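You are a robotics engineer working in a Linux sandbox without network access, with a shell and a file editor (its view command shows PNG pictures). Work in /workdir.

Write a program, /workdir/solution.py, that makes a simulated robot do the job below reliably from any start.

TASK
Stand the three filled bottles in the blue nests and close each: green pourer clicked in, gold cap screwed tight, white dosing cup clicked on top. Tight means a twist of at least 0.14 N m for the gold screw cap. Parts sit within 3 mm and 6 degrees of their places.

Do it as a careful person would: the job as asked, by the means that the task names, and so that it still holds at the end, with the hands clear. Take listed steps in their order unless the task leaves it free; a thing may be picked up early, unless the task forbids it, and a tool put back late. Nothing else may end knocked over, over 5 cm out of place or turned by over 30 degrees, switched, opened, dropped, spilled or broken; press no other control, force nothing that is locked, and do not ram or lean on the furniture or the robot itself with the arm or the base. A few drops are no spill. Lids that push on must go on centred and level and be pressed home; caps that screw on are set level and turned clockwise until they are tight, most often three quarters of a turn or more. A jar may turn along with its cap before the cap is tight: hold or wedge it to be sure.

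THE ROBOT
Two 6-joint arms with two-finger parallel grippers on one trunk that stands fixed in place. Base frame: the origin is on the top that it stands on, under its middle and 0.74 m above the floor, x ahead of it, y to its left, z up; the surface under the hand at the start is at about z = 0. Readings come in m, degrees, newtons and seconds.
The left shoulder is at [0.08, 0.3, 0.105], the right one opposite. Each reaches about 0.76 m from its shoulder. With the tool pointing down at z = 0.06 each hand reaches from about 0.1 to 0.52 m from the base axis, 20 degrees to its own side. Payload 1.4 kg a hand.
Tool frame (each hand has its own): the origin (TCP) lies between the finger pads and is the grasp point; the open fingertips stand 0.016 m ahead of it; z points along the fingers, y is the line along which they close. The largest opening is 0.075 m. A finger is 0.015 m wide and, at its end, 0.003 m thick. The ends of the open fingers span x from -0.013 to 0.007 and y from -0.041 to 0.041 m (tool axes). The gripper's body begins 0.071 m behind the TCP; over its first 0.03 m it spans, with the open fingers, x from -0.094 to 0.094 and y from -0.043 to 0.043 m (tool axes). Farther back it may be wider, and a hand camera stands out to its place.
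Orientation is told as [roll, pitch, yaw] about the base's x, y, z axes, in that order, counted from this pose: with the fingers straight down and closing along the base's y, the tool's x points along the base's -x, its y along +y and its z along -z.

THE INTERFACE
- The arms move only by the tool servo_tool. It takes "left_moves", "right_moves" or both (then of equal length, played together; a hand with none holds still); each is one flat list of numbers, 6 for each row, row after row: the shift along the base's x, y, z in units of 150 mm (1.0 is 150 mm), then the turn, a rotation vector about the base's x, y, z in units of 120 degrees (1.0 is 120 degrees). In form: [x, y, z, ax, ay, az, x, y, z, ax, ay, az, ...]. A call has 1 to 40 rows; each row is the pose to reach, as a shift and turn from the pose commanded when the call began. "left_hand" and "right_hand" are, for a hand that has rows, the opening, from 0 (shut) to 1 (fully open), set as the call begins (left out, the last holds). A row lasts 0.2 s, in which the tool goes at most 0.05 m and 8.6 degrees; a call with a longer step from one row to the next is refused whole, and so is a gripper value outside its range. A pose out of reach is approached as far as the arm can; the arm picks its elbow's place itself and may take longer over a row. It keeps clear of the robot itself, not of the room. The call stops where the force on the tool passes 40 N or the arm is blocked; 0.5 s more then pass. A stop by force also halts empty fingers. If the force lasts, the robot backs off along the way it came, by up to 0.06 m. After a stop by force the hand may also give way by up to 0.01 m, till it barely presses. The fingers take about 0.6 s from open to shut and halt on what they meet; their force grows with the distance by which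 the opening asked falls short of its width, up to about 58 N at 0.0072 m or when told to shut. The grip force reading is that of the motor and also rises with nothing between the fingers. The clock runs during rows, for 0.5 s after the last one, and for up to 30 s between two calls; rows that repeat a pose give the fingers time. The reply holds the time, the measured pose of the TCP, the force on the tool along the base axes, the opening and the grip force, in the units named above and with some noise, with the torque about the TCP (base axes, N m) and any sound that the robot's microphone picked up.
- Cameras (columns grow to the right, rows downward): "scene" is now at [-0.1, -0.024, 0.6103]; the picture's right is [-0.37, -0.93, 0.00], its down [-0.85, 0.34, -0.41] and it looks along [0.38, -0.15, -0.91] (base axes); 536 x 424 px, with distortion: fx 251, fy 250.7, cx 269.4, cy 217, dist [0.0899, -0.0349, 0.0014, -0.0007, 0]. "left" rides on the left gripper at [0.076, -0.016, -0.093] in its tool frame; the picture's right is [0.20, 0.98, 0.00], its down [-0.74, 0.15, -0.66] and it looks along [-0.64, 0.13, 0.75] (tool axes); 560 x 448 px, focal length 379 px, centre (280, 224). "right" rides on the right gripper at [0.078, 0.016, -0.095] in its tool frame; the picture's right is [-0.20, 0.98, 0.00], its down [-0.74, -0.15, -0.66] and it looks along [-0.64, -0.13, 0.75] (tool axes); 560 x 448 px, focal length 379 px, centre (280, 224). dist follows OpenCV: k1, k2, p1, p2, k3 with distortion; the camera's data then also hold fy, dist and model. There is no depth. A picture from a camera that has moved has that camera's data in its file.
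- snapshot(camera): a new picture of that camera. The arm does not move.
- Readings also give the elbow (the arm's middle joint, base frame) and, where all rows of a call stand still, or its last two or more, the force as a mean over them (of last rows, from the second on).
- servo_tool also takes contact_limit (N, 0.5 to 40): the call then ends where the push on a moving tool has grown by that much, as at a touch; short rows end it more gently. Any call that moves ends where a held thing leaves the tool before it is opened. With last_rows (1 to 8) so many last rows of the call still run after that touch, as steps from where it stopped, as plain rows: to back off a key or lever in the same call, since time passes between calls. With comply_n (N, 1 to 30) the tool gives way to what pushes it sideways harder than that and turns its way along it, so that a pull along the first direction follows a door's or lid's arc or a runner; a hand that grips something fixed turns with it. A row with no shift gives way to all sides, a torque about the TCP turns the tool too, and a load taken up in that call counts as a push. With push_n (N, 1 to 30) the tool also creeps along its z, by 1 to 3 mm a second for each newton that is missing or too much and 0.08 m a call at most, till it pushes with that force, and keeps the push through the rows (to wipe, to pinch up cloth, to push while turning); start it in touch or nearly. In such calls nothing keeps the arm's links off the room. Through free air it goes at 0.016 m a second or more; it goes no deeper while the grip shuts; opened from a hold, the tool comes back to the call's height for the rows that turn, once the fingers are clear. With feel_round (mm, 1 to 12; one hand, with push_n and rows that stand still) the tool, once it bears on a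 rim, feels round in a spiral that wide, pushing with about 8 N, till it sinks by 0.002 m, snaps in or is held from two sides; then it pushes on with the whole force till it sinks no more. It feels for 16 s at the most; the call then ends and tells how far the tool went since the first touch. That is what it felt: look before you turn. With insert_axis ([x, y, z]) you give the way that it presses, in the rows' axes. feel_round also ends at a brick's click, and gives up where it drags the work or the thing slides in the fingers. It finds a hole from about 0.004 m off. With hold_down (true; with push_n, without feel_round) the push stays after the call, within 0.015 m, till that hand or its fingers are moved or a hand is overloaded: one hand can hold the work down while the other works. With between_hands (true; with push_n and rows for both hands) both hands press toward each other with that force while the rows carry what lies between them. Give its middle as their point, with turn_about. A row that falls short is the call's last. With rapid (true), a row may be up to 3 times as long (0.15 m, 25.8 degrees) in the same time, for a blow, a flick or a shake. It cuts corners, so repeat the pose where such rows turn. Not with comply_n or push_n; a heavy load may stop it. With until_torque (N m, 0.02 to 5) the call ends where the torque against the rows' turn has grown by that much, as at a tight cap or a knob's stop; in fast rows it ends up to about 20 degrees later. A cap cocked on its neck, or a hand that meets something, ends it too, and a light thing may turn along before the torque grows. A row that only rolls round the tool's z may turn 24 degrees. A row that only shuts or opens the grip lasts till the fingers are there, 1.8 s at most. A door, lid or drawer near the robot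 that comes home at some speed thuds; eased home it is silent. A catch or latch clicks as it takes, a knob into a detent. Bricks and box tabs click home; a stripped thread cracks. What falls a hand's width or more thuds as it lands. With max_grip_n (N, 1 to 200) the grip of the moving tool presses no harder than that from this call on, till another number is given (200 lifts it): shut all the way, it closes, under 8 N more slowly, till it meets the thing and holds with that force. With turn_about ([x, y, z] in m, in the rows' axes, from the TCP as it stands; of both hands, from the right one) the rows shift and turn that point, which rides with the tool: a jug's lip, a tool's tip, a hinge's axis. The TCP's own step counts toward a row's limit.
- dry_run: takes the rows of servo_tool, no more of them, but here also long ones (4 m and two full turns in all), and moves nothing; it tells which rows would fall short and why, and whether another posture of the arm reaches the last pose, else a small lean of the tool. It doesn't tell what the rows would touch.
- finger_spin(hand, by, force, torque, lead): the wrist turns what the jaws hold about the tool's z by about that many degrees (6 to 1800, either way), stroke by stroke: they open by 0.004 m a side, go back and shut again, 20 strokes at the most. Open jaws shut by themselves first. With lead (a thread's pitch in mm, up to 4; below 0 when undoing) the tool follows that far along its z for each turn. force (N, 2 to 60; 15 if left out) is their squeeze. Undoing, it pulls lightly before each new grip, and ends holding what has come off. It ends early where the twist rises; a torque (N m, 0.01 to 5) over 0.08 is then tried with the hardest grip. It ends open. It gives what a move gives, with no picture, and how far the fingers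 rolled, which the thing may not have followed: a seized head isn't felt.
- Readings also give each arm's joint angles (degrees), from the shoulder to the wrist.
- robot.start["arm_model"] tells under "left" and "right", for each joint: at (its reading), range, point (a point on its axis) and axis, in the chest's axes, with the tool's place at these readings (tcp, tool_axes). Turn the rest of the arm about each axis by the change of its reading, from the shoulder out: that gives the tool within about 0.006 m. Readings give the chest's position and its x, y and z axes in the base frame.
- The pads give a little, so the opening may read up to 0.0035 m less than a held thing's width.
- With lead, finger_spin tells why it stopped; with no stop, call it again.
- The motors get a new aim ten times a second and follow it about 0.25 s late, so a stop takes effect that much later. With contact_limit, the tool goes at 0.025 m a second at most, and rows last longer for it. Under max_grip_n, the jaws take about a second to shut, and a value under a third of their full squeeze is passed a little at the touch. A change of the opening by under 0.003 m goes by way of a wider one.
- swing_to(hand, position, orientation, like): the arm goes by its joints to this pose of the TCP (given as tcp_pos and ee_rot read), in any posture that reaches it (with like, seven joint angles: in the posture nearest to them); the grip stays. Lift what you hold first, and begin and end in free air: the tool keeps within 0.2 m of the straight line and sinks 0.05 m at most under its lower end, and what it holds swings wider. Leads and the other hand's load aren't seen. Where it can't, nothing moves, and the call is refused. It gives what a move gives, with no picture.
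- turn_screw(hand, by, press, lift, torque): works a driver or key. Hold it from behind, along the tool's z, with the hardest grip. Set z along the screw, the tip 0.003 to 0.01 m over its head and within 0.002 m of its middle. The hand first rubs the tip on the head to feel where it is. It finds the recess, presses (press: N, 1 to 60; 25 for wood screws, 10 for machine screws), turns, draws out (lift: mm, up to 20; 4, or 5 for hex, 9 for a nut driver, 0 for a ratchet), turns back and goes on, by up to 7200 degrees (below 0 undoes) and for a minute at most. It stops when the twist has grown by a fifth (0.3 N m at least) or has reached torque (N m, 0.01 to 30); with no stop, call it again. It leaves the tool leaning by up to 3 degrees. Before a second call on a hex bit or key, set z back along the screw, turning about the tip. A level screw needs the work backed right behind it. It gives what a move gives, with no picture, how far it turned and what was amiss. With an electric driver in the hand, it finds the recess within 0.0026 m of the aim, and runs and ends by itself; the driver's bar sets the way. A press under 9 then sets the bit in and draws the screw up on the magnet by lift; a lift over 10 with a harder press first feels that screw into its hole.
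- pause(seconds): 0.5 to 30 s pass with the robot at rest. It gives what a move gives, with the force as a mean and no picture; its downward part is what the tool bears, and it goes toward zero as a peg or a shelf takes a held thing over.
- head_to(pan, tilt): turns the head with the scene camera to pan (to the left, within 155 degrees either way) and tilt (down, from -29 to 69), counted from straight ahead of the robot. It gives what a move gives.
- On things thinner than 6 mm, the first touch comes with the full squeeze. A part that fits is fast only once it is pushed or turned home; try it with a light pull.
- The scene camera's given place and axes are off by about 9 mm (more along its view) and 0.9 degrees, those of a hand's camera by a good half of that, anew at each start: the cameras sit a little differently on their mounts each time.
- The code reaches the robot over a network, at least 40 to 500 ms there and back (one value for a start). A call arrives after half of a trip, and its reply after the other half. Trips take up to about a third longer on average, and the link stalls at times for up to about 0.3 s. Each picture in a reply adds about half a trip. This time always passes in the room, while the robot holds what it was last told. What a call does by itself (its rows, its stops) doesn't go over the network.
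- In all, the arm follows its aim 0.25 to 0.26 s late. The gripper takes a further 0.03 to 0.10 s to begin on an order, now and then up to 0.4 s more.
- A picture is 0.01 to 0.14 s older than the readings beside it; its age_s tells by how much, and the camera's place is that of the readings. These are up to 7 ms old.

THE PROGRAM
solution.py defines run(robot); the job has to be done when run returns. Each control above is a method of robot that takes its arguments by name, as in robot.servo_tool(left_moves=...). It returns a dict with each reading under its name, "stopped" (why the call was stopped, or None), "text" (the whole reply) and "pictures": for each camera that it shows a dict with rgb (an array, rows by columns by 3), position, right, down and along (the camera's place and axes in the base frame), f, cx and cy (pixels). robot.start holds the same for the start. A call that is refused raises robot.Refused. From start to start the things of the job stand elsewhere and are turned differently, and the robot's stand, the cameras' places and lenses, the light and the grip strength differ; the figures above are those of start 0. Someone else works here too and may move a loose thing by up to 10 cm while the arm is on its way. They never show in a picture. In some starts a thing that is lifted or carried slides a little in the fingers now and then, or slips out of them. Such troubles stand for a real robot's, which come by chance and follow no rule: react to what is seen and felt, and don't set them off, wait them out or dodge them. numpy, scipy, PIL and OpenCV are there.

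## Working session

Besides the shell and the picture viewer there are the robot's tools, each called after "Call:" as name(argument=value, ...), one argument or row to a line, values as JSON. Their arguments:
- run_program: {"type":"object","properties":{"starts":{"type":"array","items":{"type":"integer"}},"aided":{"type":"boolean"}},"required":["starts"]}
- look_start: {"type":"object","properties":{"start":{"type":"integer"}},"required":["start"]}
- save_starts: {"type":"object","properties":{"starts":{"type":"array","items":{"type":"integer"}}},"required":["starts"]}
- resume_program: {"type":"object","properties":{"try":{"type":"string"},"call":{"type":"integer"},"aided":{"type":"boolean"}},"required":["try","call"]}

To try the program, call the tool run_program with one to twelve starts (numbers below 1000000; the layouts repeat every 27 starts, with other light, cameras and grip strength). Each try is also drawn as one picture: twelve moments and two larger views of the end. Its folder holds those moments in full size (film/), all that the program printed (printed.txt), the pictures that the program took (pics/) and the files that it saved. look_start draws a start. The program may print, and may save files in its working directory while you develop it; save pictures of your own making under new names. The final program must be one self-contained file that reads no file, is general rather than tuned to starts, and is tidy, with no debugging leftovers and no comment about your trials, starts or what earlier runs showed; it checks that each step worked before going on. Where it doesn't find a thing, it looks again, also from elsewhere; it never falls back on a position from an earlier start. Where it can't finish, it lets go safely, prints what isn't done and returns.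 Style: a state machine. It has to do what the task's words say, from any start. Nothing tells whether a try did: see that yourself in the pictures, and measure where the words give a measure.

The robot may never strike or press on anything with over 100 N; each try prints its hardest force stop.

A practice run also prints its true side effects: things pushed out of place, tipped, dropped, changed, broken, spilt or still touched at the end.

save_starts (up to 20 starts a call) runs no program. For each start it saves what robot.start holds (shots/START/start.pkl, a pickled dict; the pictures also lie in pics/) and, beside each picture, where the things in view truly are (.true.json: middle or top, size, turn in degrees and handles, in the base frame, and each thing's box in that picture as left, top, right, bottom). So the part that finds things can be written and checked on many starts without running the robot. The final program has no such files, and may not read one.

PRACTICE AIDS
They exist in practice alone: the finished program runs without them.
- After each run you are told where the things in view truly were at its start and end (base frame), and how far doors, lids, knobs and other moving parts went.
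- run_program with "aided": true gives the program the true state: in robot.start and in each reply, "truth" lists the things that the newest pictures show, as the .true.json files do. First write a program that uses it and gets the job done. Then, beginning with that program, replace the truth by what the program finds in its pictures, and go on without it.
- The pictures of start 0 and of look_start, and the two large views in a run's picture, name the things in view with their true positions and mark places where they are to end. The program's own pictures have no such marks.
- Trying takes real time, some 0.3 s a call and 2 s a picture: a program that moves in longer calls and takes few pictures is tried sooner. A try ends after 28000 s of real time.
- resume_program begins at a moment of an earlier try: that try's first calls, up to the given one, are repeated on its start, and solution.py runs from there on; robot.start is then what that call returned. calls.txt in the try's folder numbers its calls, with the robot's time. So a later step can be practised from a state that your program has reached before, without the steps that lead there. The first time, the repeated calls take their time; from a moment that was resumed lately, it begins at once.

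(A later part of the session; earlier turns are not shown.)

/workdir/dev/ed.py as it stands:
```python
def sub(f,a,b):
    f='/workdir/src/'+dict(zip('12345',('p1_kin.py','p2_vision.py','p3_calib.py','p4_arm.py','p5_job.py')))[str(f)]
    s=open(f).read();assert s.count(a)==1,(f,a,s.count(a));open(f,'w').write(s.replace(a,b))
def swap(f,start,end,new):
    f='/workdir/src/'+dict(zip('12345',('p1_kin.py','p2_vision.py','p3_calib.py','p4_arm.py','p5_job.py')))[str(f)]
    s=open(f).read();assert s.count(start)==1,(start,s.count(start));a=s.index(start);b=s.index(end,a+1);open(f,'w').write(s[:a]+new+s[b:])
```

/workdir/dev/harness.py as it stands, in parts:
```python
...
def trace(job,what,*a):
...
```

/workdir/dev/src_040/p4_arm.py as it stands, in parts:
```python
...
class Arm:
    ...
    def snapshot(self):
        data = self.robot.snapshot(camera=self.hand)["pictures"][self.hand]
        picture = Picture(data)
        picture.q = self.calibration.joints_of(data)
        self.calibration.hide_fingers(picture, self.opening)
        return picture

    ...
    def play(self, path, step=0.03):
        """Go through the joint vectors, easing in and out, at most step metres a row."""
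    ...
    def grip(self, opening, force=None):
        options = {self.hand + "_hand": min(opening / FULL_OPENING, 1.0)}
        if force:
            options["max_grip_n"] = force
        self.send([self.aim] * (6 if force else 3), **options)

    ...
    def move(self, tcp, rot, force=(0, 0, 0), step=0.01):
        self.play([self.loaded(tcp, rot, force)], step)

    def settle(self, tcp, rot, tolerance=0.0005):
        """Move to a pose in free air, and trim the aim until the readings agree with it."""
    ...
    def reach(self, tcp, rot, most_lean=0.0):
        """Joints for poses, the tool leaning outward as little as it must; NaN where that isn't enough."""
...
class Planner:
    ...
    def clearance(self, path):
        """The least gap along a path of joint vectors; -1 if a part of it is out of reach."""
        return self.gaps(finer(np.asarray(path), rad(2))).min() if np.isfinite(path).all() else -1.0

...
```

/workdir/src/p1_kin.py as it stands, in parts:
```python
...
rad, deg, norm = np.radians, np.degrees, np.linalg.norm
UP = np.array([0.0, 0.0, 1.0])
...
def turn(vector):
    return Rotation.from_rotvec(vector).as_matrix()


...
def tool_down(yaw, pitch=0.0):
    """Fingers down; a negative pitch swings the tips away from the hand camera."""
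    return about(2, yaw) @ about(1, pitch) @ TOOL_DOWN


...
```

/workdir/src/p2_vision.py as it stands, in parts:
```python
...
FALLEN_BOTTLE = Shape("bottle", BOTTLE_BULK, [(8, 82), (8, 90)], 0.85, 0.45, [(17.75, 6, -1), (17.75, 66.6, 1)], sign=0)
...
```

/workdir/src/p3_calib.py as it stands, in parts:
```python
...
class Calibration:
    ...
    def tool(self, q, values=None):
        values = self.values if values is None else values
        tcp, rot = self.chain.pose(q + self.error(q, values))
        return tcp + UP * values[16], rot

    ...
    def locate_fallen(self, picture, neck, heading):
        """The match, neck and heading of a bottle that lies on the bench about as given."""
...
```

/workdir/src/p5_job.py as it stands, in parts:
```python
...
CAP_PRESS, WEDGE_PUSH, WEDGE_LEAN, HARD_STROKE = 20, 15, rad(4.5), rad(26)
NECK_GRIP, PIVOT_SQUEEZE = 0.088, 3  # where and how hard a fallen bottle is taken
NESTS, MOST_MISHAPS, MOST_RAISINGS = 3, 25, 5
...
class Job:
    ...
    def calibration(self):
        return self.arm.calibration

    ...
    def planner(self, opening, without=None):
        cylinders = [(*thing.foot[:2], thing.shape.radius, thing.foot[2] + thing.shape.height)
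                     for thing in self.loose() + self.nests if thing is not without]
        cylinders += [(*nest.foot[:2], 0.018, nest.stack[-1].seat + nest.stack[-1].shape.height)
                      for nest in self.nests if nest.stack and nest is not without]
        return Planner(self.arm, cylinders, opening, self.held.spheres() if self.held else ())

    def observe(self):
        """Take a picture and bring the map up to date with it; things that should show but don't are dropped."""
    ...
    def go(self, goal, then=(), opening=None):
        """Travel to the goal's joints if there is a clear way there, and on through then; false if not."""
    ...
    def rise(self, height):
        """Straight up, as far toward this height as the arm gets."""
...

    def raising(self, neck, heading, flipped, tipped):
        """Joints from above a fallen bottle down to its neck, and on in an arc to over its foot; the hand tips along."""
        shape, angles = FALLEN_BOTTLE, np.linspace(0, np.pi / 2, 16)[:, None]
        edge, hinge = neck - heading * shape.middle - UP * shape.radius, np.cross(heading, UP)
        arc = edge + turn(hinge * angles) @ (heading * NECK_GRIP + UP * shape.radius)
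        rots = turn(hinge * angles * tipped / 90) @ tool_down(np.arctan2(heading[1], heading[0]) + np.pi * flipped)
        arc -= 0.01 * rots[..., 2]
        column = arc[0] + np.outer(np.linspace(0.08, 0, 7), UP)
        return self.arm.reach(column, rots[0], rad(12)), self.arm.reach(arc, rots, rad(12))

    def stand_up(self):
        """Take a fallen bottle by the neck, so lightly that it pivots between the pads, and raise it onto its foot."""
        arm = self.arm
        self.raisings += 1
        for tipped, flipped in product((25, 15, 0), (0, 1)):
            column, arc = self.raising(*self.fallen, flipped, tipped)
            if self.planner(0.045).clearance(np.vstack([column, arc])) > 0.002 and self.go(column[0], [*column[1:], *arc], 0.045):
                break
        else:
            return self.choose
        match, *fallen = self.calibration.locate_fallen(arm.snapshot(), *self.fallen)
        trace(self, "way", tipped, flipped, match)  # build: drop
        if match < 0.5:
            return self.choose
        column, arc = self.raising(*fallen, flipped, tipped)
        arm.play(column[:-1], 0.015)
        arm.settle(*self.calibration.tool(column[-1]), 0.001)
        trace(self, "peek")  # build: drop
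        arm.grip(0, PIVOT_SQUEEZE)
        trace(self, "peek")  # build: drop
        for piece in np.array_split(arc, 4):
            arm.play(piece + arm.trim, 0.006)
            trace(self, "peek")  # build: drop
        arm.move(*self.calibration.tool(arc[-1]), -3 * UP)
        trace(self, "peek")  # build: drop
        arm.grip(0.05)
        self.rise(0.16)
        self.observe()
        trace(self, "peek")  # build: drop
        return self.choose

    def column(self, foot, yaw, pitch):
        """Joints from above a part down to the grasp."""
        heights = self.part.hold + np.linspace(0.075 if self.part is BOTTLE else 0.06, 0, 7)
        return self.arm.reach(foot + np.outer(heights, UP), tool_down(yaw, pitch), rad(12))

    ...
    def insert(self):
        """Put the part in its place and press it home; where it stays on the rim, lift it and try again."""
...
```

```bash
cd /workdir && cat src/p3_calib.py; cat dev/harness.py; cat dev/summ.py
```

```text
from p2_vision import *  # build: drop


# ---------------------------------------------------------------- calibration and map

def camera_pose(data):
    left, _, right = np.linalg.svd(np.stack([data["right"], data["down"], data["along"]], 1))
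    return np.array(data["position"], float), left @ right


def read_pose(reply, hand):
    rot = Rotation.from_euler("xyz", reply[hand + "_ee_rot"], degrees=True).as_matrix()
    return np.array(reply[hand + "_tcp_pos"], float), rot @ TOOL_DOWN


class Calibration:
    """How the true hand and its camera differ from what the motors report.

    Values: six joint offsets, four sags under gravity, the camera's turn and shift on its mount, and the
    arm's height over the bench."""

    SPREAD = np.r_[rad([0.05, 2, 2, 2, 2, 2]), rad([1, 1, 1, 1]), rad([0.7] * 3), [0.005] * 3, 0.002]

    def __init__(self, chain, hand, start):
        self.chain = chain
        tcp, tool = read_pose(start, hand)
        place, axes = camera_pose(start["pictures"][hand])
        self.given_place, self.given_axes = tool.T @ (place - tcp), tool.T @ axes
        self.values = np.zeros(len(self.SPREAD))
        self.tips = []

    def joints_of(self, data):
        """The joint readings at which a picture was taken."""
        place, axes = camera_pose(data)
        tool = axes @ self.given_axes.T
        return self.chain.joints(place - tool @ self.given_place, tool)

    def mount(self, values=None):
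        values = self.values if values is None else values
        return self.given_place + values[13:16], turn(values[10:13]) @ self.given_axes

    def error(self, q, values=None):
        values = self.values if values is None else values
        upper, fore, hand = np.sin(q[..., 1]), np.cos(q[..., 1:3].sum(-1)) - 0.8, np.sin(q[..., 1:4].sum(-1))
        error = np.zeros_like(q) + values[:6]
        error[..., 1] += values[6] * upper + values[7] * fore
        error[..., 2] += values[8] * fore
        error[..., 3] += values[9] * hand
        return error

    def tool(self, q, values=None):
        values = self.values if values is None else values
        tcp, rot = self.chain.pose(q + self.error(q, values))
        return tcp + UP * values[16], rot

    def camera(self, q, values=None):
        (tcp, rot), (place, axes) = self.tool(q, values), self.mount(values)
        return tcp + rot @ place, rot @ axes

    def joints_for(self, tcp, rot):
        """The joint readings at which the hand truly has this pose."""
        true = self.chain.joints(tcp - UP * self.values[16], rot)
        return true - self.error(true - self.error(true))

    def to_camera(self, points, values=None):
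        place, axes = self.mount(values)
        return (points - place) @ axes

    def tip_errors(self, values):
        """How far, in units of their noise, the fingertips are seen from where they should be."""
        if not self.tips:
            return np.zeros(0)
        points = self.to_camera(np.array([point for point, _ in self.tips]), values)
        return ((points[:, :2] / points[:, 2:] - [ray[:2] for _, ray in self.tips]) / 0.0008).ravel()

    def adjust(self, things):
        """Fit the values and the things' places to all their sightings; returns each sighting's misfit."""
        fits = [fit for thing in things for fit in thing.fits]
        which = np.repeat(np.arange(len(things)), [len(thing.fits) for thing in things])
        q = np.array([fit.picture.q for fit in fits])
        seen = np.array([fit.middle for fit in fits])
        roots = np.linalg.inv(np.linalg.cholesky(np.array([fit.spread for fit in fits])))
        raised = np.outer([fit.shape.middle for fit in fits], UP)
        feet, floors = np.array([thing.foot for thing in things]), np.array([thing.shape.floor for thing in things])
        count = len(self.values)

        def errors(values):
            place, axes = self.camera(q, values)
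            whiten = roots @ np.swapaxes(axes, 1, 2)
            return apply(whiten, feet[which] + raised - place) - apply(roots, seen), whiten

        for softness in (1e3, 1e2, 9, 9, 9):
            error, whiten = errors(self.values)
            tips = self.tip_errors(self.values)
            nudged = self.values + 1e-6 * np.eye(count)
            slopes = np.zeros((len(which), 3, count + feet.size))
            slopes[..., :count] = np.stack([(errors(values)[0] - error) / 1e-6 for values in nudged], -1)
            for axis in range(3):
                slopes[np.arange(len(which)), :, count + 3 * which + axis] = whiten[..., axis]
            weight = 1 / np.sqrt(1 + np.sum(error ** 2, 1) / softness)
            slopes = (slopes * weight[:, None, None]).reshape(-1, slopes.shape[-1])
            tip_slopes = np.stack([(self.tip_errors(values) - tips) / 1e-6 for values in nudged], -1)
            lift = feet[:, 2] - floors
            firmness = np.c_[np.ones((len(feet), 2)), 1 / (0.0003 ** 2 + lift ** 2 / softness)].ravel()
            firmness = np.r_[self.SPREAD ** -2, firmness]
            normal = slopes.T @ slopes + np.diag(firmness)
            pull = slopes.T @ (error * weight[:, None]).ravel() + firmness * np.r_[self.values, np.outer(lift, UP).ravel()]
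            normal[:count, :count] += tip_slopes.T @ tip_slopes
            pull[:count] += tip_slopes.T @ tips
            step = np.linalg.solve(normal, -pull)
            self.values = self.values + step[:count]
            feet = feet + step[count:].reshape(-1, 3)
        for thing, foot in zip(things, feet):
            thing.foot = foot
        return norm(errors(self.values)[0], axis=1)

    def learn_mount(self, pictures, opening):
        """Place the camera on the hand by the two fingertips, which stay put while the background changes."""
        grey = np.median([picture.rgb.mean(2, np.float32) for picture in pictures], 0)
        for side in (1, -1):
            point = (FINGERTIP + [0, opening / 2, 0]) * [1, side, 1]
            pixel = find_fingertip(grey, pictures[0].project(self.to_camera(point)))
            if pixel is not None:
                self.tips.append((point, pictures[0].rays(pixel)))
        self.values = least_squares(lambda values: np.r_[self.tip_errors(values), values / self.SPREAD],
                                    self.values, x_scale=self.SPREAD).x

    def hide_fingers(self, picture, opening):
        fingers = [self.to_camera((piece + [0, opening / 2, 0]) * [1, side, 1]) for piece in FINGER for side in (1, -1)]
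        picture.hidden = picture.covered(fingers, 3)
        picture.hidden[int(0.89 * picture.size[1]):] = 1

    def place_of(self, fit, floor=None):
        """The foot of a fitted shape in the base frame; with a floor, the likeliest place on that."""
        place, axes = self.camera(fit.picture.q)
        foot = place + axes @ fit.middle - UP * fit.shape.middle
        if floor is None:
            return foot
        column = axes @ fit.spread @ axes[2]
        return foot + column * (floor - foot[2]) / column[2]

    def locate(self, picture, shape, foot, aside, above, hidden=None, lean=1e-5):
        """The fit of an upright shape that stands within these distances of a spot; above = 0 fixes its height."""
        place, axes = self.camera(picture.q)
        spans = (axes * [[aside], [aside], [above]])[:3 if above else 2]
        rough = scan(picture, shape, (foot - place) @ axes, axes[2], spans, hidden)
        return Fit(picture, shape, rough, axes[2], hidden, level=not above, lean=lean)

    def stands(self, fit, slack):
        """Whether the fit's size agrees, within a share of its distance, with a thing on its usual floor."""
        return fit.good() and norm(self.place_of(fit) - self.place_of(fit, fit.shape.floor)) < slack * norm(fit.middle)

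    def detect(self, picture, slack):
        """Fits of the upright things in a picture; where two claim the same spot, the better one."""
        place, axes = self.camera(picture.q)
        fits = [Fit(picture, shape, foot, axes[2], reaches=(6, 4, 2.5, 2))
                for shape in SHAPES.values() for foot in notice(picture, shape, axes[2], place[2], shape.floor)]
        kept = []
        for fit in sorted(fits, key=lambda fit: -fit.match):
            apart = [norm(unit(fit.middle) - unit(other.middle)) * norm(fit.middle) for other in kept]
            if self.stands(fit, slack) and min(apart, default=1) > 0.012:
                kept.append(fit)
        return kept

    def locate_fallen(self, picture, neck, heading):
        """The match, neck and heading of a bottle that lies on the bench about as given."""
        shape, (place, axes) = FALLEN_BOTTLE, self.camera(picture.q)
        rough = scan(picture, shape, (neck - heading * shape.middle - place) @ axes, heading @ axes, 0.01 * axes[:2])
        fit = Fit(picture, shape, rough, heading @ axes, reaches=(6, 4, 2.5, 2), lean=rad(1))
        ray, axis = axes @ fit.middle, axes @ fit.axis
        lies = fit.seen > 0.4 and abs(axis[2]) < 0.25 and abs(place[2] + ray[2] - shape.radius) < 0.06 * norm(ray)
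        trace(None, "fallen", fit, place + ray, axis)  # build: drop
        return fit.match * lies, place + ray * (shape.radius - place[2]) / ray[2], unit(axis * [1, 1, 0])

    def detect_fallen(self, picture):
        """The neck and heading of a bottle that lies on the bench, or None; all headings are tried from each dark spot."""
        shape, (place, axes), tint = FALLEN_BOTTLE, self.camera(picture.q), picture.tints["bottle"]
        dark = cv2.morphologyEx(np.uint8((tint > shape.tint) & (picture.hidden == 0)), cv2.MORPH_OPEN, np.ones((5, 5)))
        _, _, boxes, centres = cv2.connectedComponentsWithStats(dark)
        found = [(0.62,)]
        for area, ray in zip(boxes[1:, 4], picture.rays(centres[1:])):
            depth = (shape.radius - place[2]) / (axes[2] @ ray)
            if 0 < depth < 0.55 and 1.5e-4 < area * (depth / picture.focal) ** 2 < 1.5e-3:
                for heading in CIRCLE[::2] @ np.eye(3)[:2]:
                    label = picture.project(ray * depth - np.outer(np.linspace(0.03, 0.06, 7), heading @ axes))
                    if np.mean(picture.shows(label) & (picture.sample(tint, label[None])[0] < 0.3)) > 0.3:
                        found.append(self.locate_fallen(picture, place + axes @ ray * depth + 0.005 * heading, heading))
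        picture.release()
        return max(found, key=lambda sight: sight[0])[1:] or None


class Thing:
    """Something that stands on the bench or in the tray, with the fits that tell where."""

    def __init__(self, shape, foot):
        self.shape, self.kind, self.foot = shape, shape.kind, foot
        self.fits, self.doubt, self.gone = [], 0, False
        self.stack, self.unfastened = [], False  # of a nest: the parts fitted, and whether one more sits loose on them


def gather(calibration, fits, things, gate):
    """Add each fit to the thing that it shows, or to a new one."""
    for fit in fits:
        foot = calibration.place_of(fit, fit.shape.floor)
        near = [thing for thing in things
                if thing.kind == fit.shape.kind and not thing.gone and norm((thing.foot - foot)[:2]) < gate]
        if not near:
            near = [Thing(fit.shape, foot)]
            things += near
        min(near, key=lambda thing: norm(thing.foot - foot)).fits.append(fit)


def map_out(calibration, pictures):
    """Calibrate the arm on a series of overlapping pictures, and return the things that they show."""
    things, fits = [], []
    for picture in pictures:
        found = calibration.detect(picture, 0.15)
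        picture.release()
        fits.append(found)
        gather(calibration, [fit for fit in found if fit.match > 0.75], things, 0.025)
        if any(len(thing.fits) > 1 for thing in things):
            calibration.adjust(things)
    for slack, gate in ((0.08, 0.018), (0.06, 0.012)):
        things = []
        for picture, found in zip(pictures, fits):
            up = calibration.camera(picture.q)[1][2]
            found[:] = [Fit(picture, fit.shape, fit.foot, up, reaches=(3, 2)) for fit in found]
            picture.release()
            gather(calibration, [fit for fit in found if calibration.stands(fit, slack)], things, gate)
        if things:
            calibration.adjust(things)
    return things
"""Practice harness: runs src/ with tracing and a recorder."""
import sys,traceback,re;sys.path[:0]=['/workdir/dev','/workdir/src']
import numpy as np,p5_job as J
from p5_job import *
from rec import Rec,Replay,things
np.set_printoptions(precision=1,suppress=True,linewidth=200)
LOG=open('trace.txt','w');R=None
def truth_near(job,word,p):
    for n,kw,d in R.log[::-1]:
        T=[t for t in things(d) if word in t['name']]
        if n=='snapshot':
            if not T:return ''
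            t=min(T,key=lambda t:norm(np.array(t['centre'])-p));return f"T[{word} {t['centre']} yaw{t['yaw']:.0f} tilt{t['tilt']} z{t['foot_top_z'][0]}]"
    return ''
W=dict(bottle='amber',pourer='pourer',cap='gold',cup='dosing')
def trace(job,what,*a):
    if what=='gauge':
        G[0]=a[0];return
    if what=='fallen':
        if a[0].match>.55:print(f'     fallen m{a[0].match:.2f} s{a[0].seen:.2f} neck{a[1]*1e3} heading {deg(np.arctan2(a[2][1],a[2][0])):.0f} slope {deg(a[2][2]):.0f}',file=LOG,flush=True)
        return
    arm=job.arm;tcp,rot=arm.pose;t=next((d['time_s'] for n,kw,d in R.log[::-1] if 'time_s' in d),0);o=''
    if callable(what) and what.__name__=='choose':R.dump()
    if callable(what): o=f"== {what.__name__} {job.part.name if job.part else ''} tcp{tcp*1e3} "+' '.join(f'{k}{len(job.loose(k))}' for k in W)
    elif what=='target': o=f"  target {a[0].shape.kind} m{a[0].match:.2f} s{a[0].seen:.2f} rel nest {(a[1]-job.nest.foot)*1e3}"
    elif what in('grasp','gripped'):
        f=a[0];c=job.calibration;o=f"  {what} m{f.match:.2f} s{f.seen:.2f} moved {(c.place_of(f)-a[1])*1e3} in tool {(c.place_of(f)-tcp)@rot*1e3} op {arm.opening} yaw {deg(job.yaw-arm.chain.bearing(tcp)[1]):.0f} pitch {deg(job.pitch):.0f} r {arm.chain.bearing(tcp)[0]:.3f}"
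    elif what=='align': o=f"  align m{G[0].match:.2f} err {(a[0]-tcp)@rot*1e3} held {job.held.in_tool()[0]*1e3} ax{deg(job.held.in_tool()[1][:2])} yaw {deg(job.yaw-arm.chain.bearing(tcp)[1]):.0f} r {arm.chain.bearing(tcp)[0]:.3f} z {job.held.height*1e3:.1f} "+truth_near(job,W[job.part.kind],tcp)
    elif what in('lower','wiggled','pressed'):
        f=(tcp+rot@job.held.in_tool()[0] if job.held else tcp)-a[1];o=f"  {what} {a[0]*1e3:.1f} foot {f[2]*1e3:.1f} off{(f@tool_down(job.yaw))[:2]*1e3} F{arm.wrench[:3]} snaps {arm.clicks}"
    elif what=='mounted': o=f"  mounted m{a[0].match:.2f} {(a[1]-a[2])*1e3} own {(job.calibration.place_of(a[0])-a[2])*1e3} "+truth_near(job,W[job.part.kind],a[1])
    elif what=='peek':
        R.snapshot(camera=arm.hand);R.log[-1][1]['peek']=1;o=f"  peek tcp{tcp*1e3} F{arm.wrench[:3]} op {arm.opening} "+truth_near(job,'amber',tcp)
    elif what=='range': o=f"  range {deg(np.array(a)-arm.chain.bearing(tcp)[1])}"
    elif what=='turned':
        o=f"  turned side {a[0]} yaw {deg(job.yaw):.0f} Tz {arm.wrench[5]:.2f} F{arm.wrench[:3]@rot} off {(tcp-job.spot)@tool_down(job.yaw)*1e3} op {arm.opening}"
        if R.start.get('truth') and PEEK:
            R.snapshot(camera=arm.hand);R.log[-1][1]['peek']=1;g,b=(nearest(w,tcp) for w in('gold','amber'))
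            if g and b:o+=f" T rel {(b['yaw']-g['yaw'])%360:.0f} bottle {b['yaw']:.0f} tilt {b['tilt']} z {g['foot_top_z'][0]}"
    else: o=f"  {what} {a}"
    print(f'{len(R.log)-1:4d} {t:5.0f} {o}',file=LOG,flush=True)
G=[None]
def nearest(word,p):
    return min([t for t in things(R.log[-1][2]) if word in t['name']],key=lambda t:norm(np.array(t['centre'])-p),default=None)
PEEK=False;REPLAY=None
J.trace=trace
import p3_calib;p3_calib.trace=trace
def run(robot):
    global R
    R=Replay(robot,*REPLAY) if REPLAY else Rec(robot)
    import builtins
    def both(*a,**k): builtins.print(*a,**k);builtins.print('!!',*a,file=LOG,flush=True)
    J.print=both
    try: J.run(R)
    except Exception: both(traceback.format_exc()[-1200:])
    for i,(n,kw,d) in enumerate(R.log):
        for l in d.get('text','').split('\n'):
            if l.startswith('heard') and l!='heard: snap': both('call',i,l)
    R.dump()
"""compact summary of traces: python summ.py 023"""
import sys,glob,re,os,pickle
for d in sorted(sum((glob.glob(f'/workdir/runs/{a}*') for a in sys.argv[1:]),[])):
    if not os.path.exists(d+'/trace.txt'):continue
    L=open(d+'/trace.txt').read().split('\n');o='';turns=[];rel=None;kind='';notes=[]
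    for l in L:
        m=re.search(r'== (\w+) (\w*)',l)
        if m:
            st,k=m.groups();k=dict(bottle='B',pourer='P',screw='C',dosing='D').get(k,'')
            if st=='pick':
                o+=' '+k;rel=None
                if k=='C':turns.append(0)
            o+=dict(search='[search]',set_down='[down]',recover='[rec]',press_home='[poke]').get(st,'');first=True
        elif ' gripped ' in l:
            p=re.search(r'pitch (-?\d+)',l)[1];o+='' if p in('0','-0') else f'({p})'
        elif ' wiggled ' in l:o+='w'
        elif ' align ' in l:
            if not first and not prev_align:o+='^'
            first=False
        elif ' turned ' in l:
            m=re.search(r'T rel (\d+)',l)
            if m:
                r=int(m[1])
                if rel is not None:turns[-1]+=(r-rel+45)%360-45
                rel=r
            if 'side 9' in l:o+='s'
        elif ' halt ' in l:o+='T'
        elif l.startswith('!!') or l.startswith('  File') or 'Error' in l:notes.append(l[:170])
        if ' target ' not in l:prev_align=' align ' in l
    print(os.path.basename(d),re.sub(r's{4,}',lambda m:f's{len(m[0])}',o),'turn',turns if any(turns) else '','net clicks',sum(x.count('snap')-x.count('pop') for n,kw,r in pickle.load(open(d+'/rec.pkl','rb')) for x in re.findall('heard:.*',r.get('text',''))))
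    for n in notes[:8]+notes[8:][-1:]:
        if 'All three' not in n:print('    ',n)
```

```bash
cd /workdir && cat src/p1_kin.py src/p2_vision.py
```

```text
"""Stand three bottles in their nests and close each with pourer, screw cap and dosing cup.

The arm next to the nests does the job. It maps the bench with its hand camera and calibrates itself on the same
pictures. Each part is then taken, lined up with its place by eye, put in, and checked by sight, sound and twist."""
import heapq
import re
from contextlib import suppress
from functools import cached_property
from itertools import product

import cv2
import numpy as np
from scipy.optimize import least_squares
from scipy.spatial import Delaunay
from scipy.spatial.transform import Rotation

rad, deg, norm = np.radians, np.degrees, np.linalg.norm
UP = np.array([0.0, 0.0, 1.0])


# ---------------------------------------------------------------- arm geometry
# Joint vectors are (azimuth, shoulder, elbow, wrist pitch, wrist yaw, roll), alike for both arms.

TOOL_DOWN = np.diag([-1.0, 1.0, -1.0])
SHOULDER, UPPER_ARM, FOREARM, WRIST_LINK = (0.02, 0.105), 0.264, (0.245, 0.06), 0.074
WRIST_TO_TCP = np.array([0.044, 0.0, 0.1662])
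JOINT_LOW, JOINT_HIGH = rad([-145, -86, -86, -176, -86, -115]), rad([145, 116, 83, -3, 86, 115])
STRETCHED_ELBOW = rad(-66)
JOINT_STIFFNESS = np.array([80.0, 80.0, 80.0, 10.0, 10.0, 10.0])


def turn(vector):
    return Rotation.from_rotvec(vector).as_matrix()


def turn_between(new, old):
    return Rotation.from_matrix(new @ np.swapaxes(old, -1, -2)).as_rotvec()


def about(axis, angle):
    """Rotation matrices about base axis 0, 1 or 2, for any array of angles."""
    angle = np.asarray(angle, float)
    i, j = (axis + 1) % 3, (axis + 2) % 3
    out = np.zeros(angle.shape + (3, 3))
    out[..., axis, axis] = 1
    out[..., i, i] = out[..., j, j] = np.cos(angle)
    out[..., j, i] = np.sin(angle)
    out[..., i, j] = -np.sin(angle)
    return out


def tool_down(yaw, pitch=0.0):
    """Fingers down; a negative pitch swings the tips away from the hand camera."""
    return about(2, yaw) @ about(1, pitch) @ TOOL_DOWN


def yaw_of(rot):
    return np.arctan2(-rot[0, 1], rot[1, 1])


def apply(rot, vector):
    return (rot @ np.asarray(vector, float)[..., None])[..., 0]


def unit(vector):
    return vector / norm(vector, axis=-1, keepdims=True)


def wrap(angle):
    return (angle + np.pi) % (2 * np.pi) - np.pi


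class Chain:
    """Kinematics of one arm; all methods take single poses or arrays of them."""

    def __init__(self, hand):
        self.side = 1 if hand == "left" else -1
        self.base = np.array([0.06, 0.3 * self.side, 0.0])

    def links(self, q):
        """Shoulder, elbow, wrist pitch joint, wrist centre, and the frames of the links after them."""
        swing = about(2, q[..., 0])
        frames = [swing @ about(1, q[..., 1:n].sum(-1)) for n in (2, 3, 4)]
        frames.append(frames[2] @ about(0, q[..., 4]) @ about(2, q[..., 5]) @ TOOL_DOWN)
        points = [self.base + swing @ [SHOULDER[0], 0, SHOULDER[1]]]
        for frame, link in zip(frames, ([0, 0, UPPER_ARM], [FOREARM[0], 0, FOREARM[1]], [0, 0, -WRIST_LINK])):
            points.append(points[-1] + frame @ link)
        return points, frames

    def pose(self, q):
        points, frames = self.links(q)
        return points[3] + frames[3] @ WRIST_TO_TCP, frames[3]

    def joints(self, position, rot):
        """Inverse kinematics; NaN where the arm is too short by more than a reading can be off."""
        wrist = position - rot @ WRIST_TO_TCP - self.base
        azimuth = np.arctan2(wrist[..., 1], wrist[..., 0])
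        local = about(2, -azimuth) @ rot @ TOOL_DOWN
        pitch = np.arctan2(local[..., 0, 2], local[..., 2, 2])
        yaw = -np.arcsin(np.clip(local[..., 1, 2], -1, 1))
        roll = np.arctan2(local[..., 1, 0], local[..., 1, 1])
        out = np.hypot(wrist[..., 0], wrist[..., 1]) + WRIST_LINK * np.sin(pitch) - SHOULDER[0]
        up = wrist[..., 2] + WRIST_LINK * np.cos(pitch) - SHOULDER[1]
        fore = np.hypot(*FOREARM)
        cosine = (out ** 2 + up ** 2 - UPPER_ARM ** 2 - fore ** 2) / (2 * UPPER_ARM * fore)
        bend = np.arccos(np.where(np.abs(cosine) < 1.01, np.clip(cosine, -1, 1), np.nan))
        shoulder = np.arctan2(out, up) - np.arctan2(fore * np.sin(bend), UPPER_ARM + fore * np.cos(bend))
        elbow = bend - np.arctan2(*FOREARM)
        return np.stack([azimuth, shoulder, elbow, pitch - shoulder - elbow, yaw, roll], -1)

    def jacobian(self, q):
        """Rows: the TCP's shift and turn for a unit turn of each joint."""
        points, frames = self.links(q)
        tcp = points[3] + frames[3] @ WRIST_TO_TCP
        axes = np.array([UP] + [frames[0][:, 1]] * 3 + [frames[2][:, 0], -frames[3][:, 2]])
        return np.c_[np.cross(axes, tcp - np.array([self.base] + points + points[3:])), axes]

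    def polar(self, radius, azimuth, height):
        return self.base + np.stack([radius * np.cos(azimuth), radius * np.sin(azimuth), height], -1)

    def bearing(self, point):
        offset = np.asarray(point)[..., :2] - self.base[:2]
        return norm(offset, axis=-1), np.arctan2(offset[..., 1], offset[..., 0])


def within_limits(q, slack=0.0):
    return np.all((q >= JOINT_LOW - slack) & (q <= JOINT_HIGH + slack), axis=-1)
from p1_kin import *  # build: drop


# ---------------------------------------------------------------- the things

class Shape:
    """A turned part. Profiles are (radius, height) in mm: convex pieces give its outline, and core the stretch by
    whose tint it is known. Rims are rings on its wall, each with the sign of the change of shade above it; sign is
    that of the change from outside the outline to inside, 0 if it may be either."""

    def __init__(self, kind, pieces, core, tint, contrast, rims=(), floor=0.0, bulk=None, sign=1):
        self.kind, self.tint, self.contrast, self.floor, self.sign = kind, tint, contrast, floor * 1e-3, sign
        self.pieces = [np.array(piece) * 1e-3 for piece in pieces]
        self.bulk = [np.array(piece) * 1e-3 for piece in bulk or pieces]
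        self.rims = [(np.array([[radius, z]]) * 1e-3, sign) for radius, z, sign in rims]
        self.core = np.array(core) * 1e-3
        self.middle = self.core[:, 1].mean()
        self.radius, self.height = np.concatenate(self.bulk).max(0)


NECK, SHOULDER_SLOPE = [(11.65, 75), (11.55, 92.9)], [(17.75, 66.6), (16.95, 69.1), (15.45, 72.1), (11.2, 75)]
BOTTLE_BULK = [NECK, [(17.5, 0)] + SHOULDER_SLOPE]
POURER_HEAD, POURER_PLUG = [(10.5, 8.5), (10.65, 16.8), (9.9, 17.7)], [(7.55, 0), (8.5, 1.5), (8.8, 9)]
SHAPES = {shape.kind: shape for shape in (
    Shape("nest", [[(27.8, 7.1), (27.85, 32.15)]], [(28, 30), (28, 32)], 0.14, 0.16),
    Shape("bottle", [NECK, SHOULDER_SLOPE], [(17.5, 66), (11.5, 93)], 0.85, 0.45, bulk=BOTTLE_BULK),
    Shape("pourer", [POURER_HEAD, POURER_PLUG], [(9, 1), (10.5, 18)], 0.08, 0.12, floor=4),
    Shape("cap", [[(14.25, 0.6), (14.2, 22.65), (12.8, 23.5)]], [(14, 1), (13.7, 23)], 0.012, 0.05, floor=4),
    Shape("cup", [[(18, -0.3), (16.8, 24), (15.75, 25.3)]], [(16.7, 18), (16.7, 25)], -0.25, 0.15,
          rims=[(16.85, 24.2, 1)], floor=4, sign=0))}
CLOSE_SHAPES = dict(
    SHAPES,
    bottle=Shape("bottle", [NECK, SHOULDER_SLOPE], [(12, 73), (10, 86)], 0.85, 0.45, [(17.75, 6, -1)], bulk=BOTTLE_BULK),
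    cup=Shape("cup", [[(18, -0.3), (16.8, 24), (15.75, 25.3)]], [(16.7, 18), (16.7, 25)], -0.7, 0.15,
              rims=[(17.45, 8, 1), (17.35, 16, 1), (16.85, 24.2, 1)], floor=4, sign=0))
MOUNTED_SHAPES = dict(CLOSE_SHAPES, bottle=SHAPES["bottle"],
                      pourer=Shape("pourer", [POURER_HEAD], [(10.5, 9), (10.5, 18)], 0.08, 0.12))
SHOULDER_RING = Shape("bottle", [NECK, SHOULDER_SLOPE], [(19.5, 66), (19.5, 68)], 0.6, 0.45)
FALLEN_BOTTLE = Shape("bottle", BOTTLE_BULK, [(8, 82), (8, 90)], 0.85, 0.45, [(17.75, 6, -1), (17.75, 66.6, 1)], sign=0)
CIRCLE = np.stack([np.cos(np.arange(64) * np.pi / 32), np.sin(np.arange(64) * np.pi / 32)], -1)

# The gripper in tool axes; finger points count y from the pad's face.
FINGERTIP = np.array([6.7, 1.4, 16.0]) * 1e-3
FINGER = [np.array(piece) * 1e-3 for piece in (
    [(6.7, 0, 16), (6.7, 3, 16), (-4, 0, 16), (-4, 3, 16), (8.2, 7, -12), (8.2, 0, -12), (-20, 0, -12)],
    [(8.2, 7, -12), (8.2, 0, -12), (-20, 0, -12), (8, 22.5, -48.7), (8, 27, -72), (9, 0, -72), (-55, 0, -72)])]


def axes_round(axis):
    first = unit(np.cross(axis, [1.0, 0, 0] if abs(axis[0]) < 0.8 else [0, 1.0, 0]))
    return np.stack([first, np.cross(axis, first), axis])


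class Picture:
    """One hand camera picture. Points are in the camera's axes unless said otherwise."""

    def __init__(self, data):
        self.rgb = np.array(data["rgb"], np.uint8)
        self.focal, self.centre = data["f"], np.array([data["cx"], data["cy"]])
        self.size = np.array(self.rgb.shape[1::-1])
        self.hidden = np.zeros(self.rgb.shape[:2], np.uint8)
        self.gradients = {}

    def release(self):
        """Drop the images derived from the picture; they are worked out again if they are needed."""
        self.gradients = {}
        for name in ("balanced", "tints"):
            self.__dict__.pop(name, None)

    def project(self, points):
        return points[..., :2] / np.maximum(points[..., 2:], 1e-3) * self.focal + self.centre

    def rays(self, pixels):
        flat = (np.asarray(pixels, float) - self.centre) / self.focal
        return np.concatenate([flat, np.ones_like(flat[..., :1])], -1)

    def sample(self, image, pixels):
        grid = (pixels - 0.5).astype(np.float32)
        return cv2.remap(image, grid[..., 0], grid[..., 1], cv2.INTER_LINEAR, borderMode=cv2.BORDER_REPLICATE)

    def shows(self, pixels, hidden=None):
        inside = np.all((pixels > 2) & (pixels < self.size - 2), -1)
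        index = np.clip(pixels, 0, self.size - 1).astype(int)
        return inside & ((self.hidden if hidden is None else hidden)[index[..., 1], index[..., 0]] == 0)

    def covered(self, bodies, margin=2):
        """The hidden mask with the convex hulls of some sets of points added."""
        mask = np.zeros_like(self.hidden)
        for points in bodies:
            hull = cv2.convexHull(np.clip(self.project(points) - 0.5, -4e3, 4e3).astype(np.float32))
            cv2.fillConvexPoly(mask, np.round(hull * 8).astype(np.int32), 1, shift=3)
        disc = cv2.getStructuringElement(cv2.MORPH_ELLIPSE, (2 * margin + 1,) * 2)
        return self.hidden | cv2.dilate(mask, disc)

    @cached_property
    def balanced(self):
        """The colours with the bench's grey taken as 1."""
        pixels = self.rgb[::4, ::4][self.hidden[::4, ::4] == 0].astype(np.float32)
        level = pixels.mean(1)
        plain = (level >= np.median(level)) & (np.ptp(pixels, axis=1) < 0.45 * level)
        return self.rgb / np.maximum(np.median(pixels[plain] if plain.sum() > 50 else pixels, 0), 10)

    @cached_property
    def tints(self):
        """For each kind, an image that is high on things of that kind."""
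        red, green, blue = cv2.split(cv2.GaussianBlur(self.balanced, (0, 0), 0.8))
        total = red + green + blue + 0.3
        return {"nest": (blue - np.maximum(red, 0.8 * green)) * 1.5 / total,
                "pourer": (green - np.maximum(red, blue)) * 2 / total,
                "cap": (np.minimum(red, green) - blue) * 2 / total,
                "bottle": -np.log(blue + 0.12) + 3 * np.clip((red - green) / total, -0.1, 0.1),
                "cup": np.log(np.minimum(np.minimum(red, green), blue) + 0.1)}

    def shade(self, kind):
        """An image in which a clear edge of a thing of that kind steps up by about 1 a pixel toward the thing."""
        red, green, blue = cv2.split(self.balanced)
        if kind == "cap":
            return 80 * (np.minimum(red, green) - blue) / (red + green + blue + 0.5)
        if kind == "bottle":
            return -10 * (green ** 2.2 + blue ** 2.2)
        weights = {"nest": (-14, 0, 12), "pourer": (-21, 36, -15), "cup": (12, 10, 6)}[kind]
        return self.balanced @ np.array(weights, np.float32)

    def steps(self, kind, pixels, normals, signs):
        """How steeply the shade changes across the normals: in the sense of the signs, or either way for 0."""
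        if kind not in self.gradients:
            shade = cv2.GaussianBlur(self.shade(kind), (0, 0), 0.7)
            self.gradients[kind] = np.stack(np.gradient(shade)[::-1], -1)
            if kind == "bottle":  # dark glass before dark things shows only faint edges
                self.gradients[kind] *= np.clip(4 / (0.1 - cv2.blur(cv2.erode(shade, np.ones((9, 9))), (5, 5))), 1, 4)[..., None]
        rise = -np.sum(self.sample(self.gradients[kind], pixels) * normals, -1)
        return np.where(signs == 0, np.abs(rise), signs * rise)

    def edges(self, kind, pixels, normals, signs, reach, hidden):
        """Distance along each normal to the nearest strong edge, and that edge's strength."""
        marks = np.arange(-reach - 0.5, reach + 0.51, 0.5)
        normals, along = normals[:, None], normals[:, None, ::-1] * [-1, 1]
        line = pixels[:, None] + marks[:, None] * normals
        slope = sum(self.steps(kind, line + k * along, normals, signs[:, None]) for k in (-1, 0, 1)) / 3
        rows = np.arange(len(slope))
        peak = np.argmax((slope * np.exp(-0.5 * (marks / (0.9 * reach)) ** 2))[:, 1:-1], 1) + 1
        for _ in range(2):
            uphill = (slope[rows, peak + 1] > slope[rows, peak]) * 1 - (slope[rows, peak - 1] > slope[rows, peak])
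            peak = np.clip(peak + uphill, 1, len(marks) - 2)
        before, best, after = (slope[rows, peak + k] for k in (-1, 0, 1))
        offset = marks[peak] + 0.25 * np.clip((before - after) / np.minimum(before - 2 * best + after, -1e-6), -2, 2)
        return offset, np.clip(best, 0, 1) * self.shows(pixels + offset[:, None] * normals[:, 0], hidden)


def solid(piece, foot, axis):
    """Points on a turned profile that stands at foot."""
    rings = np.concatenate([np.c_[CIRCLE * radius, np.full(len(CIRCLE), z)] for radius, z in piece])
    return foot + rings @ axes_round(axis)


def outline(picture, shape, foot, axis):
    """Points, about 2.5 pixels apart, where the shape shows an edge, with their normals in the picture and signs."""
    loops = []
    for piece in shape.pieces + [ring for ring, _ in shape.rims]:
        corners = solid(piece, foot, axis)
        corners = corners[cv2.convexHull(picture.project(corners).astype(np.float32), returnPoints=False)[:, 0]]
        pixels = picture.project(corners)
        sides = np.roll(pixels, -1, 0) - pixels
        lengths = norm(sides, axis=1) + 1e-9
        normals = sides[:, ::-1] * [1, -1] / lengths[:, None]
        normals *= np.sign(np.sum(normals * (pixels - pixels.mean(0))))
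        ends = np.r_[0, np.cumsum(lengths)]
        marks = np.linspace(0, ends[-1], int(np.clip(ends[-1] / 2.5, 20, 160)), endpoint=False)
        side = np.searchsorted(ends, marks, "right") - 1
        share = ((marks - ends[side]) / lengths[side])[:, None]
        points = corners[side] * (1 - share) + np.roll(corners, -1, 0)[side] * share
        loops.append((points, normals[side], normals, np.sum(pixels * normals, 1)))
    signs = [shape.sign] * len(shape.pieces) + [-sign * np.sign(foot @ axis + ring[0, 1]) for ring, sign in shape.rims]
    kept = []
    for i, (points, normals, _, _) in enumerate(loops):
        if i < len(shape.pieces):
            outside = [(picture.project(points) @ other[2].T - other[3]).max(1) for other in loops[:len(shape.pieces)]]
            keep = np.all([gap > (j < i) for j, gap in enumerate(outside) if j != i] + [points[:, 2] > 0], 0)
        else:
            keep = np.sum(unit(points - points.mean(0)) * unit(np.cross(axis, np.cross(axis, points))), 1) > 0.45
        kept.append((points[keep], normals[keep], np.full(keep.sum(), signs[i])))
    return [np.concatenate(column) for column in zip(*kept)]


def scan(picture, shape, foot, axis, spans, hidden=None):
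    """The foot at which the outline meets the most edges, among shifts of up to plus or minus each span."""
    points, normals, signs = outline(picture, shape, foot, axis)
    if len(points) < 8:
        return foot
    step = 1.3 * norm(foot + axis * shape.middle) / picture.focal
    shares = [np.linspace(-1, 1, 2 * int(norm(span) / step) + 3) for span in spans]
    shares = np.stack(np.meshgrid(*shares), -1).reshape(-1, len(spans))
    scores = []
    for shifts in np.array_split(shares @ spans, len(shares) // 2000 + 1):
        pixels = picture.project((points[::2] + shifts[:, None]).astype(np.float32))
        visible = picture.shows(pixels, hidden)
        strength = np.clip(picture.steps(shape.kind, pixels, normals[::2], signs[::2]), -1, 1)
        scores.append(np.sum(strength * visible, 1) / (visible.sum(1) + 0.1 * len(points)))
    return foot + shares[np.argmax(np.concatenate(scores) - 0.01 * norm(shares, axis=1))] @ spans


class Fit:
    """A shape fitted to the edges in a picture: its foot and axis, how well they are known, and the match.

    If level, the foot keeps its height along the axis; lean is about how far the axis may be off."""

    def __init__(self, picture, shape, foot, axis, hidden=None, reaches=(2.5, 2, 2), level=False, lean=1e-5):
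        prior = np.diag([0.03 ** -2] * 3 + [lean ** -2] * 3)
        prior[:3, :3] += level * np.outer(axis, axis) / 2e-5 ** 2
        self.picture, self.shape, self.foot, self.axis = picture, shape, foot, axis
        self.match = self.seen = 0.0
        moved = np.zeros(6)
        for reach in reaches:
            points, normals, signs = outline(picture, shape, self.foot, self.axis)
            if len(points) < 8 or self.middle[2] < 0.04:
                self.match = 0.0
                return
            pixels = picture.project(points)
            offset, strength = picture.edges(shape.kind, pixels, normals, signs, reach, hidden)
            slopes = np.c_[normals, -np.sum(normals * points[:, :2] / points[:, 2:], 1)] * picture.focal / points[:, 2:]
            slopes = np.c_[slopes, np.cross(points - self.foot, slopes)]
            shift = np.zeros(6)
            for scale in (reach / 2, reach / 3, reach / 3):
                weight = strength / (1 + ((offset - slopes @ shift) / scale) ** 2) ** 2
                information = slopes.T @ (slopes * weight[:, None])
                shift = np.linalg.solve(information + prior, slopes.T @ (weight * offset) - prior @ moved)
            moved += shift
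            self.foot, self.axis, self.information = foot + moved[:3], turn(moved[3:]) @ axis, information[:3, :3] + np.eye(3)
            visible = picture.shows(pixels, hidden)
            hits = (np.abs(offset - slopes @ shift) < 0.9) * np.minimum(2 * strength, 1)
            self.seen, self.match = visible.mean(), np.sum(hits * visible) / max(visible.sum(), 1)
        inside = picture.project(solid(shape.core * [0.8, 1], self.foot, self.axis))
        inside = inside[picture.shows(inside, hidden)]
        if len(inside) < 8 or np.median(picture.sample(picture.tints[shape.kind], inside[None])) < shape.tint:
            self.match = 0.0

    @property
    def middle(self):
        return self.foot + self.axis * self.shape.middle

    @property
    def spread(self):
        """The covariance of the place; the distance, read from the size, is the least sure."""
        return (np.linalg.inv(self.information) + np.eye(3) * (0.0012 * norm(self.middle)) ** 2
                + np.outer(self.middle, self.middle) * 0.012 ** 2)

    def good(self, seen=0.5):
        return self.match > 0.62 and self.seen > seen


def notice(picture, shape, up, height, floor):
    """Rough feet of upright things of one kind on a level plane, best first, found by their colour.

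    up is the vertical in camera axes and height the camera's height; floor is that of the plane."""
    tint = picture.tints[shape.kind]
    level = axes_round(up)
    pixels = np.stack(np.meshgrid(np.arange(1.5, picture.size[0], 3), np.arange(1.5, picture.size[1], 3)), -1).reshape(-1, 2)
    busy = cv2.dilate(tint, np.ones((9, 9))) - cv2.blur(tint, (101, 101))
    rays = picture.rays(pixels)
    fall = -rays @ up
    keep = (fall > 0.3) & (picture.sample(busy, pixels[None])[0] > 0.4 * shape.contrast if len(pixels) < 32000 else True)
    drop = height - floor - shape.middle
    middles = (rays[keep] * (drop / fall[keep])[:, None]) @ level[:2].T
    if drop < 0.03 or not len(middles):
        return []
    spokes = CIRCLE[::3]
    scales = drop / (height - floor - shape.core[:, 1])
    extent = middles @ spokes.T * scales[:, None, None] + (shape.core[:, 0] * scales)[:, None, None]
    ring = extent.argmax(0)
    centres, radii = middles[:, None] * scales[ring][..., None], (shape.core[:, 0] * scales)[ring][..., None]
    inner, outer = (picture.project((centres + radii * k * spokes) @ level[:2] - drop * up) for k in (0.78, 1.25))
    visible = picture.shows(inner) & picture.shows(outer)
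    step = np.clip((picture.sample(tint, inner) - picture.sample(tint, outer)) / shape.contrast, -1, 1)
    score = np.sum(step * visible, 1) / np.maximum(visible.sum(1), 0.7 * len(spokes))
    score += 0.05 * np.mean(visible * np.abs(step), 1)
    feet = []
    while len(feet) < 8 and score.max() > 0.5:
        best = middles[score.argmax()]
        near = norm(middles - best, axis=1) < 1.5 * shape.radius
        top = near & (score > score.max() - 0.05)
        feet.append(middles[top].mean(0) @ level[:2] - (height - floor) * up)
        score[near] = 0
    return feet


def find_fingertip(grey, guess):
    """The topmost point of the dark finger near a guessed pixel, or None."""
    left, top = np.maximum(np.round(guess).astype(int) - 50, 0)
    window = cv2.resize(cv2.GaussianBlur(grey, (0, 0), 0.7)[top:top + 120, left:left + 100], None, fx=4, fy=4)
    dark = window < (np.percentile(window, 4) + np.percentile(window, 70)) / 2
    count, labels = cv2.connectedComponents(dark.astype(np.uint8))
    if count < 2 or not labels[-1].any():
        return None
    rows, columns = np.nonzero(labels == np.bincount(labels[-1])[1:].argmax() + 1)
    if rows.min() == 0:
        return None
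    return np.array([(columns[rows < rows.min() + 10].mean() + 0.5) / 4 + left, rows.min() / 4 + top])
```

```bash
cd /workdir && cat dev/ed.py && python - <<'E'
import sys;sys.path.insert(0,'dev')
from ed import *
swap(5,'    def raising(self','    def column(self','''    def raising(self, neck, heading, flipped, tipped):
        """Joints that lead down to a fallen bottle's neck, and those that lift it, tip it upright and lower it."""
        low = neck + heading * (NECK_GRIP - FALLEN_BOTTLE.middle)
        high = np.r_[(low - 0.04 * heading)[:2], NECK_GRIP + 0.014]
        grips = np.vstack([np.linspace(low + 0.08 * UP, low, 7), np.linspace(low, high, 7), [high] * 7, high - 0.012 * UP])
        tips = rad(tipped) + HANGING_TILT * np.r_[np.zeros(14), np.linspace(0, 1, 7), 1]
        rots = turn(np.outer(tips, np.cross(heading, UP))) @ tool_down(np.arctan2(heading[1], heading[0]) + np.pi * flipped)
        return np.split(self.arm.reach(grips - 0.01 * rots[..., 2], rots, rad(12)), [7])

    def stand_up(self):
        """Lift a fallen bottle by the neck, so lightly that it swings down between the pads, and stand it on its foot."""
        arm = self.arm
        self.raisings += 1
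        for tipped, flipped in product((0, -15, -30, 15), (0, 1)):
            down, up = self.raising(*self.fallen, flipped, tipped)
            if self.planner(0.045).clearance([*down, *up]) > 0.002 and self.go(down[0], [*down[1:], *up], 0.045):
                break
        else:
            return self.choose
        match, *fallen = self.calibration.locate_fallen(arm.snapshot(), *self.fallen)
        trace(self, "way", tipped, flipped, match)  # build: drop
        if match < 0.5:
            return self.choose
        down, up = self.raising(*fallen, flipped, tipped)
        arm.play(down[:-1], 0.015)
        arm.settle(*self.calibration.tool(down[-1]), 0.001)
        arm.grip(0, PIVOT_SQUEEZE)
        trace(self, "peek")  # build: drop
        arm.play(up[:7] + arm.trim, 0.008); trace(self, "peek"); up = up[7:]  # build: drop
        arm.play(up[:-1] + arm.trim, 0.008)
        trace(self, "peek")  # build: drop
        arm.move(*self.calibration.tool(up[-1]), -3 * UP, 0.004)
        trace(self, "peek")  # build: drop
        arm.grip(0.05)
        self.rise(0.16)
        self.observe()
        trace(self, "peek")  # build: drop
        return self.choose

''')
sub(5,'NECK_GRIP, PIVOT_SQUEEZE = 0.088, 3  # where and how hard a fallen bottle is taken','NECK_GRIP, PIVOT_SQUEEZE, HANGING_TILT = 0.088, 3, rad(33)  # where and how hard a fallen bottle is taken; how it then hangs')
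E
sed -n '/def raising/,/def column/p' src/p5_job.py | tail -8; cat solution.py
```

```text
def sub(f,a,b):
    f='/workdir/src/'+dict(zip('12345',('p1_kin.py','p2_vision.py','p3_calib.py','p4_arm.py','p5_job.py')))[str(f)]
    s=open(f).read();assert s.count(a)==1,(f,a,s.count(a));open(f,'w').write(s.replace(a,b))
def swap(f,start,end,new):
    f='/workdir/src/'+dict(zip('12345',('p1_kin.py','p2_vision.py','p3_calib.py','p4_arm.py','p5_job.py')))[str(f)]
    s=open(f).read();assert s.count(start)==1,(start,s.count(start));a=s.index(start);b=s.index(end,a+1);open(f,'w').write(s[:a]+new+s[b:])
        trace(self, "peek")  # build: drop
        arm.grip(0.05)
        self.rise(0.16)
        self.observe()
        trace(self, "peek")  # build: drop
        return self.choose

    def column(self, foot, yaw, pitch):
import sys;sys.path[:0]=['/workdir/dev']
import harness
harness.PEEK=True
run=harness.run
harness.REPLAY=('041_start137',127)
import p5_job as J
su=J.Job.stand_up
def stand_up(self):su(self)
J.Job.stand_up=stand_up
```

Call:
resume_program(
  try="041_start137",
  call=127,
  aided=true,
)

```text
start 137: the program ran to its end; ended at 253 s after 22 calls; force stops 0; side effects: none; picture: runs/044_start137/film.png
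truly, at the start (base frame, m): filled amber bottle middle [0.204, 0.061, 0.047], turned -53.0 degrees; filled amber bottle middle [0.268, 0.142, 0.047], turned -97.0 degrees; filled amber bottle middle [0.118, -0.03, 0.047], turned -58.0 degrees; green pourer middle [0.038, -0.507, 0.013], turned -161.0 degrees; gold screw cap middle [0.101, -0.486, 0.016], turned -161.0 degrees; white dosing cup middle [0.164, -0.465, 0.017], turned -161.0 degrees; green pourer middle [0.059, -0.57, 0.013], turned -161.0 degrees; gold screw cap middle [0.122, -0.549, 0.016], turned -161.0 degrees; white dosing cup middle [0.185, -0.528, 0.017], turned -161.0 degrees; green pourer middle [0.08, -0.632, 0.013], turned -161.0 degrees; white dosing cup middle [0.205, -0.591, 0.017], turned -161.0 degrees; leaflet middle [0.487, -0.145, 0.133], turned -93.0 degrees; grey closure tray middle [0.122, -0.549, 0.006], turned -71.0 degrees
truly, at the end (base frame, m): filled amber bottle middle [0.293, -0.038, 0.047], turned -74.0 degrees; filled amber bottle middle [0.268, 0.142, 0.047], turned -97.0 degrees; filled amber bottle middle [0.195, -0.3, 0.055], turned -150.0 degrees; green pourer middle [0.038, -0.507, 0.013], turned -161.0 degrees; gold screw cap middle [0.101, -0.486, 0.016], turned -161.0 degrees; white dosing cup middle [0.164, -0.465, 0.017], turned -161.0 degrees; green pourer middle [0.059, -0.57, 0.013], turned -161.0 degrees; gold screw cap middle [0.122, -0.549, 0.016], turned -161.0 degrees; white dosing cup middle [0.185, -0.528, 0.017], turned -161.0 degrees; green pourer middle [0.08, -0.632, 0.013], turned -161.0 degrees; white dosing cup middle [0.205, -0.591, 0.017], turned -161.0 degrees; leaflet middle [0.487, -0.145, 0.133], turned -93.0 degrees; blue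 keeper plate middle [0.275, 0.93, 0.02], turned -86.0 degrees
carry: stopped in row 10 (right hand): the held thing left the tool; the commanded pose is now the measured one
recover: the bottle has left the hand
Not done: nest 1 lacks its bottle, pourer, screw cap, dosing cup; nest 2 lacks its bottle, pourer, screw cap, dosing cup; nest 3 lacks its pourer, screw cap, dosing cup
```

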